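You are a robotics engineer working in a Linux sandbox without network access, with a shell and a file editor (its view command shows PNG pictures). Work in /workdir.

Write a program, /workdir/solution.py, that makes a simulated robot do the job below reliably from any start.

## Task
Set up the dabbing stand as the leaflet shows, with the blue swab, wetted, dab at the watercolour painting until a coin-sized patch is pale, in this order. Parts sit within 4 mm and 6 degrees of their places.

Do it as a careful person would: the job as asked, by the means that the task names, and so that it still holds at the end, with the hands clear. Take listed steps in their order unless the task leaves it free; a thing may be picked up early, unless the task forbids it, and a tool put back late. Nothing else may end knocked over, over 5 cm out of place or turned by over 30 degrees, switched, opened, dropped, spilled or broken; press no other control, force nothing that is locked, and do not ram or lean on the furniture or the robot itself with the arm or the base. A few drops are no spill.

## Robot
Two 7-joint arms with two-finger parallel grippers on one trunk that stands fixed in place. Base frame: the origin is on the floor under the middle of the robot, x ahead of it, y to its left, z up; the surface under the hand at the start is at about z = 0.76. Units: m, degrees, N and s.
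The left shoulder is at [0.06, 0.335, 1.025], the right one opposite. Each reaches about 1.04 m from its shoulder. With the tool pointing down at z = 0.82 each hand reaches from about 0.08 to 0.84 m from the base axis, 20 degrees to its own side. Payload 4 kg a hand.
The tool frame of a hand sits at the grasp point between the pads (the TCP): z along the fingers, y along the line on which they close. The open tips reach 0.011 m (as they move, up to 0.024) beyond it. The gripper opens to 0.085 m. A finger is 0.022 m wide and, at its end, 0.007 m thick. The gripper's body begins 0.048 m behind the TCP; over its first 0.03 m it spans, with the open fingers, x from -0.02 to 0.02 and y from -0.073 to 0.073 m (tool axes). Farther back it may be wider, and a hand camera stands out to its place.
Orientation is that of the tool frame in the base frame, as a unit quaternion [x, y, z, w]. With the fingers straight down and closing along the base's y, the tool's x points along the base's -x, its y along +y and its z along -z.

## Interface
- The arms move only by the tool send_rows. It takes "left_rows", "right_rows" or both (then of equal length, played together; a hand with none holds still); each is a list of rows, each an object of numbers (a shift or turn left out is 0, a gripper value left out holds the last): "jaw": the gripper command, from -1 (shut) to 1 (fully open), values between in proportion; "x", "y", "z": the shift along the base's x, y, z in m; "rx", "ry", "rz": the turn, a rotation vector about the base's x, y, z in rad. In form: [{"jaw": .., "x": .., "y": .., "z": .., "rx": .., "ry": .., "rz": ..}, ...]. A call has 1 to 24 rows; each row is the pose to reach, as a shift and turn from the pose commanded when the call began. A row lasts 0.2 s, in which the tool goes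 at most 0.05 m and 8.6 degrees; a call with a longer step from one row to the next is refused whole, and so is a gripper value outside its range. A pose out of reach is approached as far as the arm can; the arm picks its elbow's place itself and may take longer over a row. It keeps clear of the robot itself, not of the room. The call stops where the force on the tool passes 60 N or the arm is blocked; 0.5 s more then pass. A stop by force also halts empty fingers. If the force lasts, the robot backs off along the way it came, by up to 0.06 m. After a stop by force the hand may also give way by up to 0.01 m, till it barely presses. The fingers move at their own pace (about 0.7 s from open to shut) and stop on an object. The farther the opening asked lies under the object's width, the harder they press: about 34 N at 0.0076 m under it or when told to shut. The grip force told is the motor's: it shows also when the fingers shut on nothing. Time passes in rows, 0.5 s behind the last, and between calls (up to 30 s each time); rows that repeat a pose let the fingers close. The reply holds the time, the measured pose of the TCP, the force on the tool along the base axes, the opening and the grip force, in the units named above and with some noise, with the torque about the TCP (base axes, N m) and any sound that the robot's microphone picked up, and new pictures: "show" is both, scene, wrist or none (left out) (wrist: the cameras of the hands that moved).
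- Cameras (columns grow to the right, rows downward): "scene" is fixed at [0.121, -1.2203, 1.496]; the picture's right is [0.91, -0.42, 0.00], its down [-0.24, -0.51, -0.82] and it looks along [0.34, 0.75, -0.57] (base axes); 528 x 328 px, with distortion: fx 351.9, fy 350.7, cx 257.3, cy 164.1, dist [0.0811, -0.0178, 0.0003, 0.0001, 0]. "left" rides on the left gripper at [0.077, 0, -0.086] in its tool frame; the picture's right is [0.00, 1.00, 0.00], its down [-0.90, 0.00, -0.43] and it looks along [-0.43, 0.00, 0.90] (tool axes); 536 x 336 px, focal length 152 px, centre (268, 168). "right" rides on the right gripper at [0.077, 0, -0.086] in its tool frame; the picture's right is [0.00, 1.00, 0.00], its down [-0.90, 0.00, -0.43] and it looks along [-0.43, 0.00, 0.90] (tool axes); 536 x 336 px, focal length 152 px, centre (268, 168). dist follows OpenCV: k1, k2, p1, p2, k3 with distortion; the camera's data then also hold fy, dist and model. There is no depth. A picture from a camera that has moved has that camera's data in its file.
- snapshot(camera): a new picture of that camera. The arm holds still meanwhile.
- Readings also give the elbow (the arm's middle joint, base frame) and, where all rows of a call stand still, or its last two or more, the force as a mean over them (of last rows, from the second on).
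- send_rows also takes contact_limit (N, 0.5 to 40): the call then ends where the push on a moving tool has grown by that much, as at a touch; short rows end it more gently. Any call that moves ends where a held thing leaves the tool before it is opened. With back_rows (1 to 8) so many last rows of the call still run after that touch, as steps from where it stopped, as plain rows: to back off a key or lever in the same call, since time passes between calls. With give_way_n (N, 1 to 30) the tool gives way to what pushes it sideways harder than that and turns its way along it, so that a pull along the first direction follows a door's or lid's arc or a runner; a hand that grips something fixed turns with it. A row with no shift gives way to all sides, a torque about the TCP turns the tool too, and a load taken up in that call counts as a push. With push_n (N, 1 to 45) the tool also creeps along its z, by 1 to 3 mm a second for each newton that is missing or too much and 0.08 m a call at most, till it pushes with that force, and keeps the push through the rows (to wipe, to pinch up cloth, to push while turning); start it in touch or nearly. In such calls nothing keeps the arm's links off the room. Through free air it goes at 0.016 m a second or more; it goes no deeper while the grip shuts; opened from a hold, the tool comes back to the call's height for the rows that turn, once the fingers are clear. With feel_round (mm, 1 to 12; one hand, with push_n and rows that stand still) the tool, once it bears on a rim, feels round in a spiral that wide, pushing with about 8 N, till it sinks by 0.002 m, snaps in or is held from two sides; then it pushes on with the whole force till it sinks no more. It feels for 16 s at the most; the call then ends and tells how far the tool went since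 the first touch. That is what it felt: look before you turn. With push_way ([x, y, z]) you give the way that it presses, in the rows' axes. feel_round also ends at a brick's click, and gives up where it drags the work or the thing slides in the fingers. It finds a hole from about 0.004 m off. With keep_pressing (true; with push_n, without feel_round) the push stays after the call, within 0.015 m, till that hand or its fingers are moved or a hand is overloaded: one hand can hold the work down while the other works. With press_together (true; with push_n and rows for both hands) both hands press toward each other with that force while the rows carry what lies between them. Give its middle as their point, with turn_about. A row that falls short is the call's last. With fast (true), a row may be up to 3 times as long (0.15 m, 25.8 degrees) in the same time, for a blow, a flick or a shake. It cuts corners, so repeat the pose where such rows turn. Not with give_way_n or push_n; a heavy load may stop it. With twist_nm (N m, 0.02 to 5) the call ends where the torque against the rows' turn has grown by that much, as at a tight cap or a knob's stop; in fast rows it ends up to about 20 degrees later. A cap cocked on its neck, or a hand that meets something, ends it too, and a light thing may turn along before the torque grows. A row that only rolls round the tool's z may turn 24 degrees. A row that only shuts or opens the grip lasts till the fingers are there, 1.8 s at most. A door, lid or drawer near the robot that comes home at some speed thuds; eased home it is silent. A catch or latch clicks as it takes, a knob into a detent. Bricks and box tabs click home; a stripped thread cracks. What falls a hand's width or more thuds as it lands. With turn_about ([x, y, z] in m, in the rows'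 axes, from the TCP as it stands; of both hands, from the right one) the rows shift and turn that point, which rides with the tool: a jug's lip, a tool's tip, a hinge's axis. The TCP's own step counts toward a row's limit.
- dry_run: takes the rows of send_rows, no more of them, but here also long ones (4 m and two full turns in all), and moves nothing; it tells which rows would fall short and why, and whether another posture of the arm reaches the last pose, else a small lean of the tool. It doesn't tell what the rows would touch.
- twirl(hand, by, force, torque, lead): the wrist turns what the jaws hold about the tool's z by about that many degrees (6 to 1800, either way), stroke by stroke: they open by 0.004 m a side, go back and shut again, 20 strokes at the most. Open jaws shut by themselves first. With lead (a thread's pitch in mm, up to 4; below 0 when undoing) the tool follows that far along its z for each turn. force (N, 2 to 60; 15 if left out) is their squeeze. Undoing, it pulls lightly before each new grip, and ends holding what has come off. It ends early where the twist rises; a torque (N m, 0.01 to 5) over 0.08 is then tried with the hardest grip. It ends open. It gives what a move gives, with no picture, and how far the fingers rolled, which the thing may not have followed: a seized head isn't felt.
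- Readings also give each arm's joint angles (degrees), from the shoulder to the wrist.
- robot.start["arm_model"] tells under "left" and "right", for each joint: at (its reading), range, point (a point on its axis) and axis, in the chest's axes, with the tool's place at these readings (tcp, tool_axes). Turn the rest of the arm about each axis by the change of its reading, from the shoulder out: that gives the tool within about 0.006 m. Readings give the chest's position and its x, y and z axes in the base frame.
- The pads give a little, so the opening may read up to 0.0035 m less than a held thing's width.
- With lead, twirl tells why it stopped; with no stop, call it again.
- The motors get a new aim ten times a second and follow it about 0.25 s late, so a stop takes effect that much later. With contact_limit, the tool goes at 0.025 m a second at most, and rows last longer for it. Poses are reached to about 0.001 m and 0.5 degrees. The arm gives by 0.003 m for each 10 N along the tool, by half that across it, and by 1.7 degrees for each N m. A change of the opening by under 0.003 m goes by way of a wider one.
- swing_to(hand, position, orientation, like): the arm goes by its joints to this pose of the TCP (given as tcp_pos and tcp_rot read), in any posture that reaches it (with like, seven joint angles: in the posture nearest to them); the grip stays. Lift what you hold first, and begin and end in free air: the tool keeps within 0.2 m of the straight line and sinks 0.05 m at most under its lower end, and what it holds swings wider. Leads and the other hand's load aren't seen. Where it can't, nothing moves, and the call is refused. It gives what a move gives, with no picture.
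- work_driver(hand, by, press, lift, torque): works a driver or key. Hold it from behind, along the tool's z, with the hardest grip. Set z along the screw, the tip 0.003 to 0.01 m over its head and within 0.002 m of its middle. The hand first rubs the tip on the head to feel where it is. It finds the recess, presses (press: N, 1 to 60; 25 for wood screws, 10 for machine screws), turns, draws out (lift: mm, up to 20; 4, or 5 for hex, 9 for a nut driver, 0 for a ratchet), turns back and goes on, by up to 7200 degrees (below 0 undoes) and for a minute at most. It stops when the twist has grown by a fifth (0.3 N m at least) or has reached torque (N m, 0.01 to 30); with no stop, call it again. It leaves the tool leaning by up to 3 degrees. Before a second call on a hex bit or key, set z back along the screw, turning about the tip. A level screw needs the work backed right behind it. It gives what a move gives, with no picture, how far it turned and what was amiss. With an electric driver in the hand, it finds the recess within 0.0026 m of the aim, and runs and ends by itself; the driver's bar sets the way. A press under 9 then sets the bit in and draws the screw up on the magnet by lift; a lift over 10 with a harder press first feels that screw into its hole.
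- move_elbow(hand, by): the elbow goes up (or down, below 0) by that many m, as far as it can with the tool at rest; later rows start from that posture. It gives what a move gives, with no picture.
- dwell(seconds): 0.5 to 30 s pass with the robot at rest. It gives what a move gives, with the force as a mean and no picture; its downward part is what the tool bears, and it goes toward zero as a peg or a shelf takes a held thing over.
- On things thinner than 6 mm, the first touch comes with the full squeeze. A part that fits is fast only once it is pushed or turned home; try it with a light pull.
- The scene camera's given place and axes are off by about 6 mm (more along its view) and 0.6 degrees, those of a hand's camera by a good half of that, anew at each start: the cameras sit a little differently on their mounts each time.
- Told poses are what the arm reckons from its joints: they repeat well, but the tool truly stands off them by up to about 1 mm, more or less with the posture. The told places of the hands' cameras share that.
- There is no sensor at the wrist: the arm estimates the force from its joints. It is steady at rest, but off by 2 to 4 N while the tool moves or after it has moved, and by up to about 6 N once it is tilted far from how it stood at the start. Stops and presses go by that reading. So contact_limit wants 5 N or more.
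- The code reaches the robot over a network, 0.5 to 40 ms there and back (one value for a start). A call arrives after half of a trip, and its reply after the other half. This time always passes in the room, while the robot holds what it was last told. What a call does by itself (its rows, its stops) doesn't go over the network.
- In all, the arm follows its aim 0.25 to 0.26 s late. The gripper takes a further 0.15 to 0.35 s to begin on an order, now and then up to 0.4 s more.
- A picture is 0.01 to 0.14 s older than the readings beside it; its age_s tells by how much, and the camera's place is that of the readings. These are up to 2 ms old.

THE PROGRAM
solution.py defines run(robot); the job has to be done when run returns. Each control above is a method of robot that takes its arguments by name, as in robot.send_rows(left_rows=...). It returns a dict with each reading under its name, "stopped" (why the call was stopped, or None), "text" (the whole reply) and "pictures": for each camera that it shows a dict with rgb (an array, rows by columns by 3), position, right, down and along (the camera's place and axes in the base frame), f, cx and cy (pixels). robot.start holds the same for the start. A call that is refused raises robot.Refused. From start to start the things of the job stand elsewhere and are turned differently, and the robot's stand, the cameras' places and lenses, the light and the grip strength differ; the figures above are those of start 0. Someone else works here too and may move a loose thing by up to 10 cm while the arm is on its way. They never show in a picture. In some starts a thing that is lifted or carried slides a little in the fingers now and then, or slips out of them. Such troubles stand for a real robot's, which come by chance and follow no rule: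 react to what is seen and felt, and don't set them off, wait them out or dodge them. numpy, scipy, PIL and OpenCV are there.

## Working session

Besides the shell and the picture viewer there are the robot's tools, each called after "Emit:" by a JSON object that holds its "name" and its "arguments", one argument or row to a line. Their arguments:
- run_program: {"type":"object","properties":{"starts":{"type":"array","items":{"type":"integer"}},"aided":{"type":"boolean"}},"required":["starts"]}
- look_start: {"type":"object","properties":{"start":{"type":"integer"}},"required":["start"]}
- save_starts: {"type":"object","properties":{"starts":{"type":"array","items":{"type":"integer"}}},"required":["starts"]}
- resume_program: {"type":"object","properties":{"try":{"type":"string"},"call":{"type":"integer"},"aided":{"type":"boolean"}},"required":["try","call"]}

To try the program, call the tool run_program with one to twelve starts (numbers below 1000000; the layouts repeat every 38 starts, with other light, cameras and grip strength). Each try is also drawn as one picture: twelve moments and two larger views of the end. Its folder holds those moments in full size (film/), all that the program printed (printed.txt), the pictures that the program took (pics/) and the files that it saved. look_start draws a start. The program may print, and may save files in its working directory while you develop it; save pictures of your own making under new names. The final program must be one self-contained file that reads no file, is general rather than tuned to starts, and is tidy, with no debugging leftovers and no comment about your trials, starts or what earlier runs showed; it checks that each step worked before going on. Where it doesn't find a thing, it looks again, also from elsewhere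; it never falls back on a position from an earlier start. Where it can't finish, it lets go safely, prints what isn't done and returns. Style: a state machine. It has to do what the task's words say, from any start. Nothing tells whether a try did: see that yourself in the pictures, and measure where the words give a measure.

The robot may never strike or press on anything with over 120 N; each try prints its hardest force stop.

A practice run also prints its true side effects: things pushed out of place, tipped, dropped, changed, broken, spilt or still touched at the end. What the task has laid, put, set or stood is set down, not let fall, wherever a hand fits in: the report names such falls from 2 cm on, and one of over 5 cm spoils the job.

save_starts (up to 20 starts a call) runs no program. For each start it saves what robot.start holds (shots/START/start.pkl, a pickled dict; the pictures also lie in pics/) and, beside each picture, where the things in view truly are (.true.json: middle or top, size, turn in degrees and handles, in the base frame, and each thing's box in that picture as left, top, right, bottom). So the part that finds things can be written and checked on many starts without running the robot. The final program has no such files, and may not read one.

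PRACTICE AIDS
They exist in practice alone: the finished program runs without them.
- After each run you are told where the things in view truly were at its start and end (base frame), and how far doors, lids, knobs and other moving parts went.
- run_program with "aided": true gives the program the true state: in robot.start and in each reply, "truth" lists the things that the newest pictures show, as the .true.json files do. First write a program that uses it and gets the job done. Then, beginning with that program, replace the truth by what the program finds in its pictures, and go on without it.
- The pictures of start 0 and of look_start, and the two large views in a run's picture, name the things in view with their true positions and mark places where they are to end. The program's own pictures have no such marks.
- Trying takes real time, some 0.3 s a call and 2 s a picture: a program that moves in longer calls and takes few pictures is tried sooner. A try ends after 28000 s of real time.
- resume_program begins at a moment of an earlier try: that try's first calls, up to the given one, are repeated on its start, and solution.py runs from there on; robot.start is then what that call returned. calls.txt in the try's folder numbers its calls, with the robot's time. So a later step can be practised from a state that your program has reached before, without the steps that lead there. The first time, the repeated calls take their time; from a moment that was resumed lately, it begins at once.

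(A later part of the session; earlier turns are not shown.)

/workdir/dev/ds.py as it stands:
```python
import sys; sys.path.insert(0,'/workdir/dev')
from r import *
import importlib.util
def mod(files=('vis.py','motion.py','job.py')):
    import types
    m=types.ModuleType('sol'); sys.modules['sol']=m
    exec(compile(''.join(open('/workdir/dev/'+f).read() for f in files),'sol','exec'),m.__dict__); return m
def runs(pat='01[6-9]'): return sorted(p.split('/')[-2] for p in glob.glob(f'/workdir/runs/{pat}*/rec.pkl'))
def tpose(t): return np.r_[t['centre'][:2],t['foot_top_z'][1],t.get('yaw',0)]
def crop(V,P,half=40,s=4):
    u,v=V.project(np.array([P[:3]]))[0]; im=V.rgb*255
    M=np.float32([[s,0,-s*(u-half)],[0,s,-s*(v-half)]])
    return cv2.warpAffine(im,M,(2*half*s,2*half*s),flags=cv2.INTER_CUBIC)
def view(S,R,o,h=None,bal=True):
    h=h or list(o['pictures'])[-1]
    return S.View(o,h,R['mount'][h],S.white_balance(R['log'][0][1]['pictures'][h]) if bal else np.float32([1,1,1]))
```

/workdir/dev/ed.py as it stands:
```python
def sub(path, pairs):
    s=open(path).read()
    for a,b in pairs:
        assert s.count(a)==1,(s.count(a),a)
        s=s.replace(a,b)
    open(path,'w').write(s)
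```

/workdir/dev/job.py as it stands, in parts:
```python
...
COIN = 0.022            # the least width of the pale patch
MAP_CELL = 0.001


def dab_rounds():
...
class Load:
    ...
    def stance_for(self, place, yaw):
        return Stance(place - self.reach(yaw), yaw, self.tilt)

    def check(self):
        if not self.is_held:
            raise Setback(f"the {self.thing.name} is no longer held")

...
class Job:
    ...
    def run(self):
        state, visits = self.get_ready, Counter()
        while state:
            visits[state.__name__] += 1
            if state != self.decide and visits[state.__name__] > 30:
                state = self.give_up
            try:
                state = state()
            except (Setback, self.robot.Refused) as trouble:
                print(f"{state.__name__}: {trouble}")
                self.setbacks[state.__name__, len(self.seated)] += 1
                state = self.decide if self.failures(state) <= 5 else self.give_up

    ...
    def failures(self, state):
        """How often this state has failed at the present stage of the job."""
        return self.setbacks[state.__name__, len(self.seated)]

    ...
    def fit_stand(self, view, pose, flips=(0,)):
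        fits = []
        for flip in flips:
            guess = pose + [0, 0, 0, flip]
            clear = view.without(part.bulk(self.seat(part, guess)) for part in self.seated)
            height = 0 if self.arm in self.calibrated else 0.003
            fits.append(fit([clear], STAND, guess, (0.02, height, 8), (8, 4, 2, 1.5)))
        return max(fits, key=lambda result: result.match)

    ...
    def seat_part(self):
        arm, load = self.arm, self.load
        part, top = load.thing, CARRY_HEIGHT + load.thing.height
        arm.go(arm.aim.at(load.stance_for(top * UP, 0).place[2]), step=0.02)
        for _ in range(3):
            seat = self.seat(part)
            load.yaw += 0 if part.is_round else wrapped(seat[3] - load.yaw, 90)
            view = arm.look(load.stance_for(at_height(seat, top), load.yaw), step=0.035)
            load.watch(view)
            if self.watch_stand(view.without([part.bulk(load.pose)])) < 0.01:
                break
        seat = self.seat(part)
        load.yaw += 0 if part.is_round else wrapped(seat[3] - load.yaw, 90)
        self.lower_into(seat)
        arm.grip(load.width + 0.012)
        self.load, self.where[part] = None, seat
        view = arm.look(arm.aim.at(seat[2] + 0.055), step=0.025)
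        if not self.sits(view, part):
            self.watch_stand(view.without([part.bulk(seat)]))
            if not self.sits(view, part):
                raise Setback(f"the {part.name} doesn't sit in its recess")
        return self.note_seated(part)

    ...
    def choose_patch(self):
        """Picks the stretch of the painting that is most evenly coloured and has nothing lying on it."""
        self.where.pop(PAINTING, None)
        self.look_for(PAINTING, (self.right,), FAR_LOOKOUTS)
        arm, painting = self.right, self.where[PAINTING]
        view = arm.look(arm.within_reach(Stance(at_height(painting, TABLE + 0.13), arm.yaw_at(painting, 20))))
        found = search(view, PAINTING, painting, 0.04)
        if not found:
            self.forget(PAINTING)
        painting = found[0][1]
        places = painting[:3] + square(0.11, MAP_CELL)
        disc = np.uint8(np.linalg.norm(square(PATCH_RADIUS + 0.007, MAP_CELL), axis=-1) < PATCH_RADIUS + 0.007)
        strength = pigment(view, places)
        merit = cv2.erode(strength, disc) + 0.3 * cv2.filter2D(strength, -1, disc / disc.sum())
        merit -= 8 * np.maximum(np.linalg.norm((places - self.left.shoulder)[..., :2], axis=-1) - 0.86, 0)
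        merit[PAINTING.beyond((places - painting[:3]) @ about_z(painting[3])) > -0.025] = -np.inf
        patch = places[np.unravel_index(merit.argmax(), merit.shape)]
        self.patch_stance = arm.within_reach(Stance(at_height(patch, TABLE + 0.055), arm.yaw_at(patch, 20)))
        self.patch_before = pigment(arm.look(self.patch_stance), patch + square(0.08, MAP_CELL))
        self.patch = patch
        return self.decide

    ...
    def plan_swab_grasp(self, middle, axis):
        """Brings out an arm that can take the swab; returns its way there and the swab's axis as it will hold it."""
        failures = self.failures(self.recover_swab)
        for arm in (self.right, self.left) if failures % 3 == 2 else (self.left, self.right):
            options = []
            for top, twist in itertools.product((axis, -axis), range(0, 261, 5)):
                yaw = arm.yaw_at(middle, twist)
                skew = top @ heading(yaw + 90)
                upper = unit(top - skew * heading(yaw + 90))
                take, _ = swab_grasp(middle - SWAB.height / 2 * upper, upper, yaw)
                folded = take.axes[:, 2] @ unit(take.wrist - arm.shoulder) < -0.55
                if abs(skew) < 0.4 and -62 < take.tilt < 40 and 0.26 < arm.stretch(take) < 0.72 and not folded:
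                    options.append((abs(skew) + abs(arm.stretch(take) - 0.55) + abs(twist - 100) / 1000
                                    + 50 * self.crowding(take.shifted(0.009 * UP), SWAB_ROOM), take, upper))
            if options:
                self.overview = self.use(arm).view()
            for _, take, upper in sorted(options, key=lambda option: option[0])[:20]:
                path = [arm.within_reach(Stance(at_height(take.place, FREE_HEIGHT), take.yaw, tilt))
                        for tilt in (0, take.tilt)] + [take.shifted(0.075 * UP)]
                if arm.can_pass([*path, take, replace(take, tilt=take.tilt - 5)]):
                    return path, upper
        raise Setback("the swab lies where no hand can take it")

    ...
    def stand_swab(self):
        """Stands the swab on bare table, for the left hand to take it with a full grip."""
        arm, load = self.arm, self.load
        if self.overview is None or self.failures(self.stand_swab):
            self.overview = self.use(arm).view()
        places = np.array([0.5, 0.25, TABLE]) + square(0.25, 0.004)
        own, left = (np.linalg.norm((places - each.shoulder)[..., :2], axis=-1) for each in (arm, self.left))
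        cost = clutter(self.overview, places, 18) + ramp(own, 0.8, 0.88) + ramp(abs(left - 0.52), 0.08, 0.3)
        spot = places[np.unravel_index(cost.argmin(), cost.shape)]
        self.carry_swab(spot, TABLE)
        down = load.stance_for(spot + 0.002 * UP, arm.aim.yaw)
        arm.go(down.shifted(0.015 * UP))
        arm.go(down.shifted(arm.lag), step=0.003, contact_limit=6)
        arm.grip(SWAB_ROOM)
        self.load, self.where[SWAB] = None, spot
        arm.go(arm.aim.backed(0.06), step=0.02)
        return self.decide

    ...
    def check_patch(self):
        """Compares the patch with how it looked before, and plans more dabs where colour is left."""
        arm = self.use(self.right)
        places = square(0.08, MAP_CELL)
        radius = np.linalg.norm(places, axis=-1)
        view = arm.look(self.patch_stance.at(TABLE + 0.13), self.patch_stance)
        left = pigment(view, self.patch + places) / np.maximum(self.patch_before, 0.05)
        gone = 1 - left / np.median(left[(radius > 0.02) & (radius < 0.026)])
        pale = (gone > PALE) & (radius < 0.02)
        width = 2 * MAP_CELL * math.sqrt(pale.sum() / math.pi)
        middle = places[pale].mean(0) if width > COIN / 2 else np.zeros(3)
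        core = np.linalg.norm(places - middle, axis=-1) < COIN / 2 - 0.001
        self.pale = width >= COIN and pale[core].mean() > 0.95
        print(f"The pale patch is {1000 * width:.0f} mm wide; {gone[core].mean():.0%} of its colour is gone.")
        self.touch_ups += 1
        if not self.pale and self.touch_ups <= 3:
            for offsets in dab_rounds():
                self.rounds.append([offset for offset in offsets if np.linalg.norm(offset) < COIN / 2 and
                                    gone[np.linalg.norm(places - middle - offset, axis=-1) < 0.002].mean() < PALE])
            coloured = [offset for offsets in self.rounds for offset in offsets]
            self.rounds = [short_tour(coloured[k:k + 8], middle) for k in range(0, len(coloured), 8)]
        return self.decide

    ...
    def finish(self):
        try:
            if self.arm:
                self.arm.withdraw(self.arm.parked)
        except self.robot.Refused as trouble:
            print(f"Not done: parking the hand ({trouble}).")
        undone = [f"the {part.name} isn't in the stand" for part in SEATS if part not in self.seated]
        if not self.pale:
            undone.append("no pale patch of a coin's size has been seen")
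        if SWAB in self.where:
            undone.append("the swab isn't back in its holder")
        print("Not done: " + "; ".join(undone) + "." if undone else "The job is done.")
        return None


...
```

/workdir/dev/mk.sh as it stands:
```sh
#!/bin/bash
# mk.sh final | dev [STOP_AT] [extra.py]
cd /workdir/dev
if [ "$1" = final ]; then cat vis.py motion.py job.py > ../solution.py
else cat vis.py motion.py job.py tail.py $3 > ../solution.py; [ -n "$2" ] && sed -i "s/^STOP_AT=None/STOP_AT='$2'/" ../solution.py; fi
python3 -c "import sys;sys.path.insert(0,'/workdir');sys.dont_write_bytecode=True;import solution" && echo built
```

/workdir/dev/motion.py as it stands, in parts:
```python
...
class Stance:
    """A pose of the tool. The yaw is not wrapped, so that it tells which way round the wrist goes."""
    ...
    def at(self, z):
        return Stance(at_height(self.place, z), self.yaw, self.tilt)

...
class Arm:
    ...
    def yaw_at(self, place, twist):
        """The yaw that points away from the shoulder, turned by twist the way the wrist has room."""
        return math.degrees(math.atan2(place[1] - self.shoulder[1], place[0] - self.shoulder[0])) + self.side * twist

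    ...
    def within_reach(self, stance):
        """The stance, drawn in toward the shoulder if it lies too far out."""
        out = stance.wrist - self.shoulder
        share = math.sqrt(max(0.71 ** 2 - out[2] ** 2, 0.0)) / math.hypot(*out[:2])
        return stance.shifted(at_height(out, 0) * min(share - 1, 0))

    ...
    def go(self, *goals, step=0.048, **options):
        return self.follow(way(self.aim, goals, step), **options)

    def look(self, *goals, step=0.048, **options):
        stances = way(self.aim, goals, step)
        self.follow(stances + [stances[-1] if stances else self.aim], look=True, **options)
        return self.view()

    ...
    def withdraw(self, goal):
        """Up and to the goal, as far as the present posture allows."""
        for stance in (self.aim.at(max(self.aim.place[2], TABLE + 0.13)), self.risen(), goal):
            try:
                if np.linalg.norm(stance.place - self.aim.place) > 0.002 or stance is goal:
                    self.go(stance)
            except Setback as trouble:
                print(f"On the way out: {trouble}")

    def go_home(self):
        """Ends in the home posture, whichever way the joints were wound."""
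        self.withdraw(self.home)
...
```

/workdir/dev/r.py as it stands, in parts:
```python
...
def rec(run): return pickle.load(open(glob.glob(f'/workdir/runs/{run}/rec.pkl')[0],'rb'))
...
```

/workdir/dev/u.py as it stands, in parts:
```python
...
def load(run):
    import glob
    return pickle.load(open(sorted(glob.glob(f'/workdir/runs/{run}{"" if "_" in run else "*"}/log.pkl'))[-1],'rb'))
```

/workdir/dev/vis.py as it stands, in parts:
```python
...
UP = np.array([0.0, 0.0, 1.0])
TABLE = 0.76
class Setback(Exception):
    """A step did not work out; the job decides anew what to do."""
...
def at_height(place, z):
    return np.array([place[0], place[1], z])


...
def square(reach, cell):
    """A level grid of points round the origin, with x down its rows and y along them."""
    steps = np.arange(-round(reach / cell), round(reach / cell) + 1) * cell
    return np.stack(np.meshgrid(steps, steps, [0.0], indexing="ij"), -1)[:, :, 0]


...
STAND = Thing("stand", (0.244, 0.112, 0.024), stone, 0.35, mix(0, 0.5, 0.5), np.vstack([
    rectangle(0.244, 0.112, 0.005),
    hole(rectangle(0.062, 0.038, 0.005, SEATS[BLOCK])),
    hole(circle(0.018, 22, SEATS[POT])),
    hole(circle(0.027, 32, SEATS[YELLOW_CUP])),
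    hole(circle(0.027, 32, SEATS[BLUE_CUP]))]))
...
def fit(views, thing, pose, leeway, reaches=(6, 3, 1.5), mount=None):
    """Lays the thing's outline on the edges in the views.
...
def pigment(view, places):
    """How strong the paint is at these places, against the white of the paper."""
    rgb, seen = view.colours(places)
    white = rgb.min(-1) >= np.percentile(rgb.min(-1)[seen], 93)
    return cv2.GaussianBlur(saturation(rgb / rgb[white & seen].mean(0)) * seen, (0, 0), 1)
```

```bash
cd /workdir/dev; cp job.py job_025.py; cp motion.py motion_025.py; cp vis.py vis_025.py; cat > p1.py <<'E'
from ed import sub
sub('job.py',[
("""        for flip in flips:
            guess = pose + [0, 0, 0, flip]
""","""        for flip, reaches in itertools.product(flips, ((8, 4, 2, 1.5), (2, 1.5))):
            guess = pose + [0, 0, 0, flip]
"""),
("fits.append(fit([clear], STAND, guess, (0.02, height, 8), (8, 4, 2, 1.5)))","fits.append(fit([clear], STAND, guess, (0.02, height, 8), reaches))"),
("visits[state.__name__] > 30","visits[state.__name__] > 40"),
("self.failures(state) <= 5","self.failures(state) <= 9"),
("MAP_CELL = 0.001\n","MAP_CELL = 0.001\nPEEP = 0.064            # how wide the fingers stand while the camera looks at the patch between them\n"),
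("""        self.patch_before = pigment(arm.look(self.patch_stance), patch + square(0.08, MAP_CELL))""",
 """        self.patch_before = pigment(arm.look(self.patch_stance, opening=PEEP), patch + square(0.08, MAP_CELL))"""),
("""        view = arm.look(arm.within_reach(Stance(at_height(painting, TABLE + 0.13), arm.yaw_at(painting, 20))))
""","""        over = Stance(at_height(painting, TABLE + 0.13), arm.yaw_at(painting, 20))
        view = arm.look(arm.within_reach(over), opening=PEEP)
"""),
("view = arm.look(self.patch_stance.at(TABLE + 0.13), self.patch_stance)","view = arm.look(self.patch_stance.at(TABLE + 0.13), self.patch_stance, opening=PEEP)"),
("gone = 1 - left / np.median(left[(radius > 0.02) & (radius < 0.026)])",
 """untouched = np.median(left[(radius > 0.02) & (radius < 0.026)])
        if untouched < 0.5:
            raise Setback("the painting doesn't show as it did before")
        gone = 1 - left / untouched"""),
("        if self.overview is None or self.failures(self.stand_swab):\n","        if self.overview is None:\n"),
("""        failures = self.failures(self.recover_swab)
        for arm in (self.right, self.left) if failures % 3 == 2 else (self.left, self.right):
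""","""        change_hands = self.failures(self.recover_swab) % 3 == 2 and abs(axis[2]) < 0.9
        for arm in (self.right, self.left) if change_hands else (self.left, self.right):
"""),
("""        arm.go(arm.aim.at(load.stance_for(top * UP, 0).place[2]), step=0.02)
""","""        arm.go(arm.aim.at(load.stance_for(top * UP, 0).place[2]), step=0.02)
        load.check()
"""),
])
sub('motion.py',[
("""            except Setback as trouble:
                print(f"On the way out: {trouble}")
""","""            except Setback as trouble:
                if "left the tool" in str(trouble):
                    raise
                print(f"On the way out: {trouble}")
"""),
])
E
python3 p1.py; cat > t51.py <<'E'
from ds import *
S=mod()
for run in runs('02[45]'):
    R=rec(run)
    if R.get('patch') is None: continue
    b=[o for t,o,c in R['log'] if t.endswith('choose_patch/look')]; a=[o for t,o,c in R['log'] if 'check_patch' in t]
    if not a: continue
    places=S.square(0.08,0.001); rad=np.linalg.norm(places,axis=-1)
    B=S.pigment(view(S,R,b[-1],'right'),R['patch']+places); A=S.pigment(view(S,R,a[0],'right'),R['patch']+places)
    left=A/np.maximum(B,0.05)
    print(run,b[-1]['right_grip_width'],a[0]['right_grip_width'],np.median(left[(rad>.02)&(rad<.026)]).round(2), (B[rad<0.026]>0.02).mean().round(2))
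E
python3 t51.py
```

```text
024_start1027 0.0644 0.0644 1.02 1.0
024_start1031 0.0851 0.0851 1.02 1.0
024_start1034 0.0645 0.0645 1.02 1.0
024_start1035 0.0649 0.0649 1.0 1.0
024_start1040 0.0644 0.0644 1.02 1.0
024_start1043 0.0644 0.0641 1.0 1.0
024_start1044 0.064 0.064 1.03 1.0
024_start1045 0.0644 0.0644 1.01 0.99
024_start1046 0.0648 0.0648 1.01 0.97
024_start1048 0.0644 0.0644 1.01 1.0
024_start1049 0.064 0.064 1.01 1.0
025_start1050 0.0645 0.0645 1.01 1.0
025_start1051 0.0644 0.0644 1.01 1.0
025_start1052 0.0644 0.0644 1.02 0.99
025_start1053 0.0639 0.0639 1.02 1.0
025_start1054 0.0645 0.0645 1.0 1.0
025_start1055 0.064 0.064 1.01 1.0
025_start1056 0.0643 0.0643 1.01 1.0
025_start1057 0.0645 0.064 1.03 1.0
025_start1058 0.0647 0.0647 1.02 1.0
025_start1059 0.0644 0.0 0.0 0.99
025_start1060 0.064 0.064 1.02 1.0
025_start1061 0.0646 0.0646 1.0 0.98
```

```bash
cd /workdir/dev; python3 - <<'E'
from ed import sub
sub('job.py',[("""        except self.robot.Refused as trouble:
            print(f"Not done: parking""","""        except (Setback, self.robot.Refused) as trouble:
            print(f"Not done: parking""")])
E
cat > t52.py <<'E'
from ds import *
from collections import Counter
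names=Counter()
for run in runs('0[12]'):
    try: R=rec(run)
    except Exception as e: continue
    if 'log' not in R or 'calls' not in R: continue
    last={}
    for t,o,c in R['log']:
        for T in o.get('truth') or []:
            n=T['name']; p=np.array(T['centre']); names[n]+=1
            if n in last and np.linalg.norm(p[:2]-last[n][0][:2])>0.008 and abs(p[2]-last[n][0][2])<0.0015 and 'swab'!=n[-4:] and p[2]<0.8:
                print(run,last[n][1],c,t[-40:],n,(p-last[n][0]).round(3))
            last[n]=(p,c)
print(names)
E
timeout 550 python3 t52.py
```

```text
017_start6 32 34 _module_as_main/_run_code/pick_part/look pink blotting block [-0.006 -0.089  0.   ]
024_start1026 49 51 _module_as_main/_run_code/pick_part/look black swab pot [-0.042  0.034  0.   ]
024_start1026 51 52 _module_as_main/_run_code/pick_part/look black swab pot [-0.029  0.023  0.   ]
024_start1026 303 309 odule_as_main/_run_code/return_swab/look stone swab holder [-0.009  0.005  0.   ]
024_start1026 312 320 _run_code/return_swab/carry_swab/go stone swab holder [-0.012 -0.003  0.   ]
024_start1034 57 59 _module_as_main/_run_code/pick_part/look black swab pot [ 0.052 -0.013  0.   ]
024_start1044 56 58 _module_as_main/_run_code/pick_part/look black swab pot [0.01  0.097 0.   ]
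025_start1053 71 78 _module_as_main/_run_code/pick_part/look yellow rinse cup [-0.001 -0.011  0.   ]
025_start1061 32 34 _module_as_main/_run_code/pick_part/look pink blotting block [0.053 0.006 0.   ]
Counter({'stone dabbing stand': 4081, 'pink blotting block': 4081, 'yellow rinse cup': 4081, 'watercolour painting': 4081, 'blue water cup': 4073, 'black swab pot': 4064, 'bottom strip of masking tape': 3356, 'blue cup board': 3189, 'watercolour paint box': 3162, 'yellow cup board': 3104, 'used cotton swab': 2970, 'left strip of masking tape': 2755, 'folded paper towel': 2664, 'round brush no. 6': 2243, 'blue swab': 2137, 'right strip of masking tape': 2135, 'pencil sketch of a flower': 1913, 'dabbing stand leaflet': 1845, 'painting rag': 1698, 'paint box lid': 1334, 'stone swab holder': 925, 'top strip of masking tape': 777, 'dimpled rinse jar': 559, 'faceted jar of clean water': 453, 'fine detail brush': 381, 'big wash brush': 375, 'cotton swab': 152, 'desk lamp': 57, 'small water mister': 49, "mister's pump head": 34, 'white eraser': 5, 'sketching pencil': 4, 'pot of salt': 1})
```

```bash
cd /workdir/dev; ./mk.sh dev; awk 'length>120' vis.py motion.py job.py
```

```text
built
```

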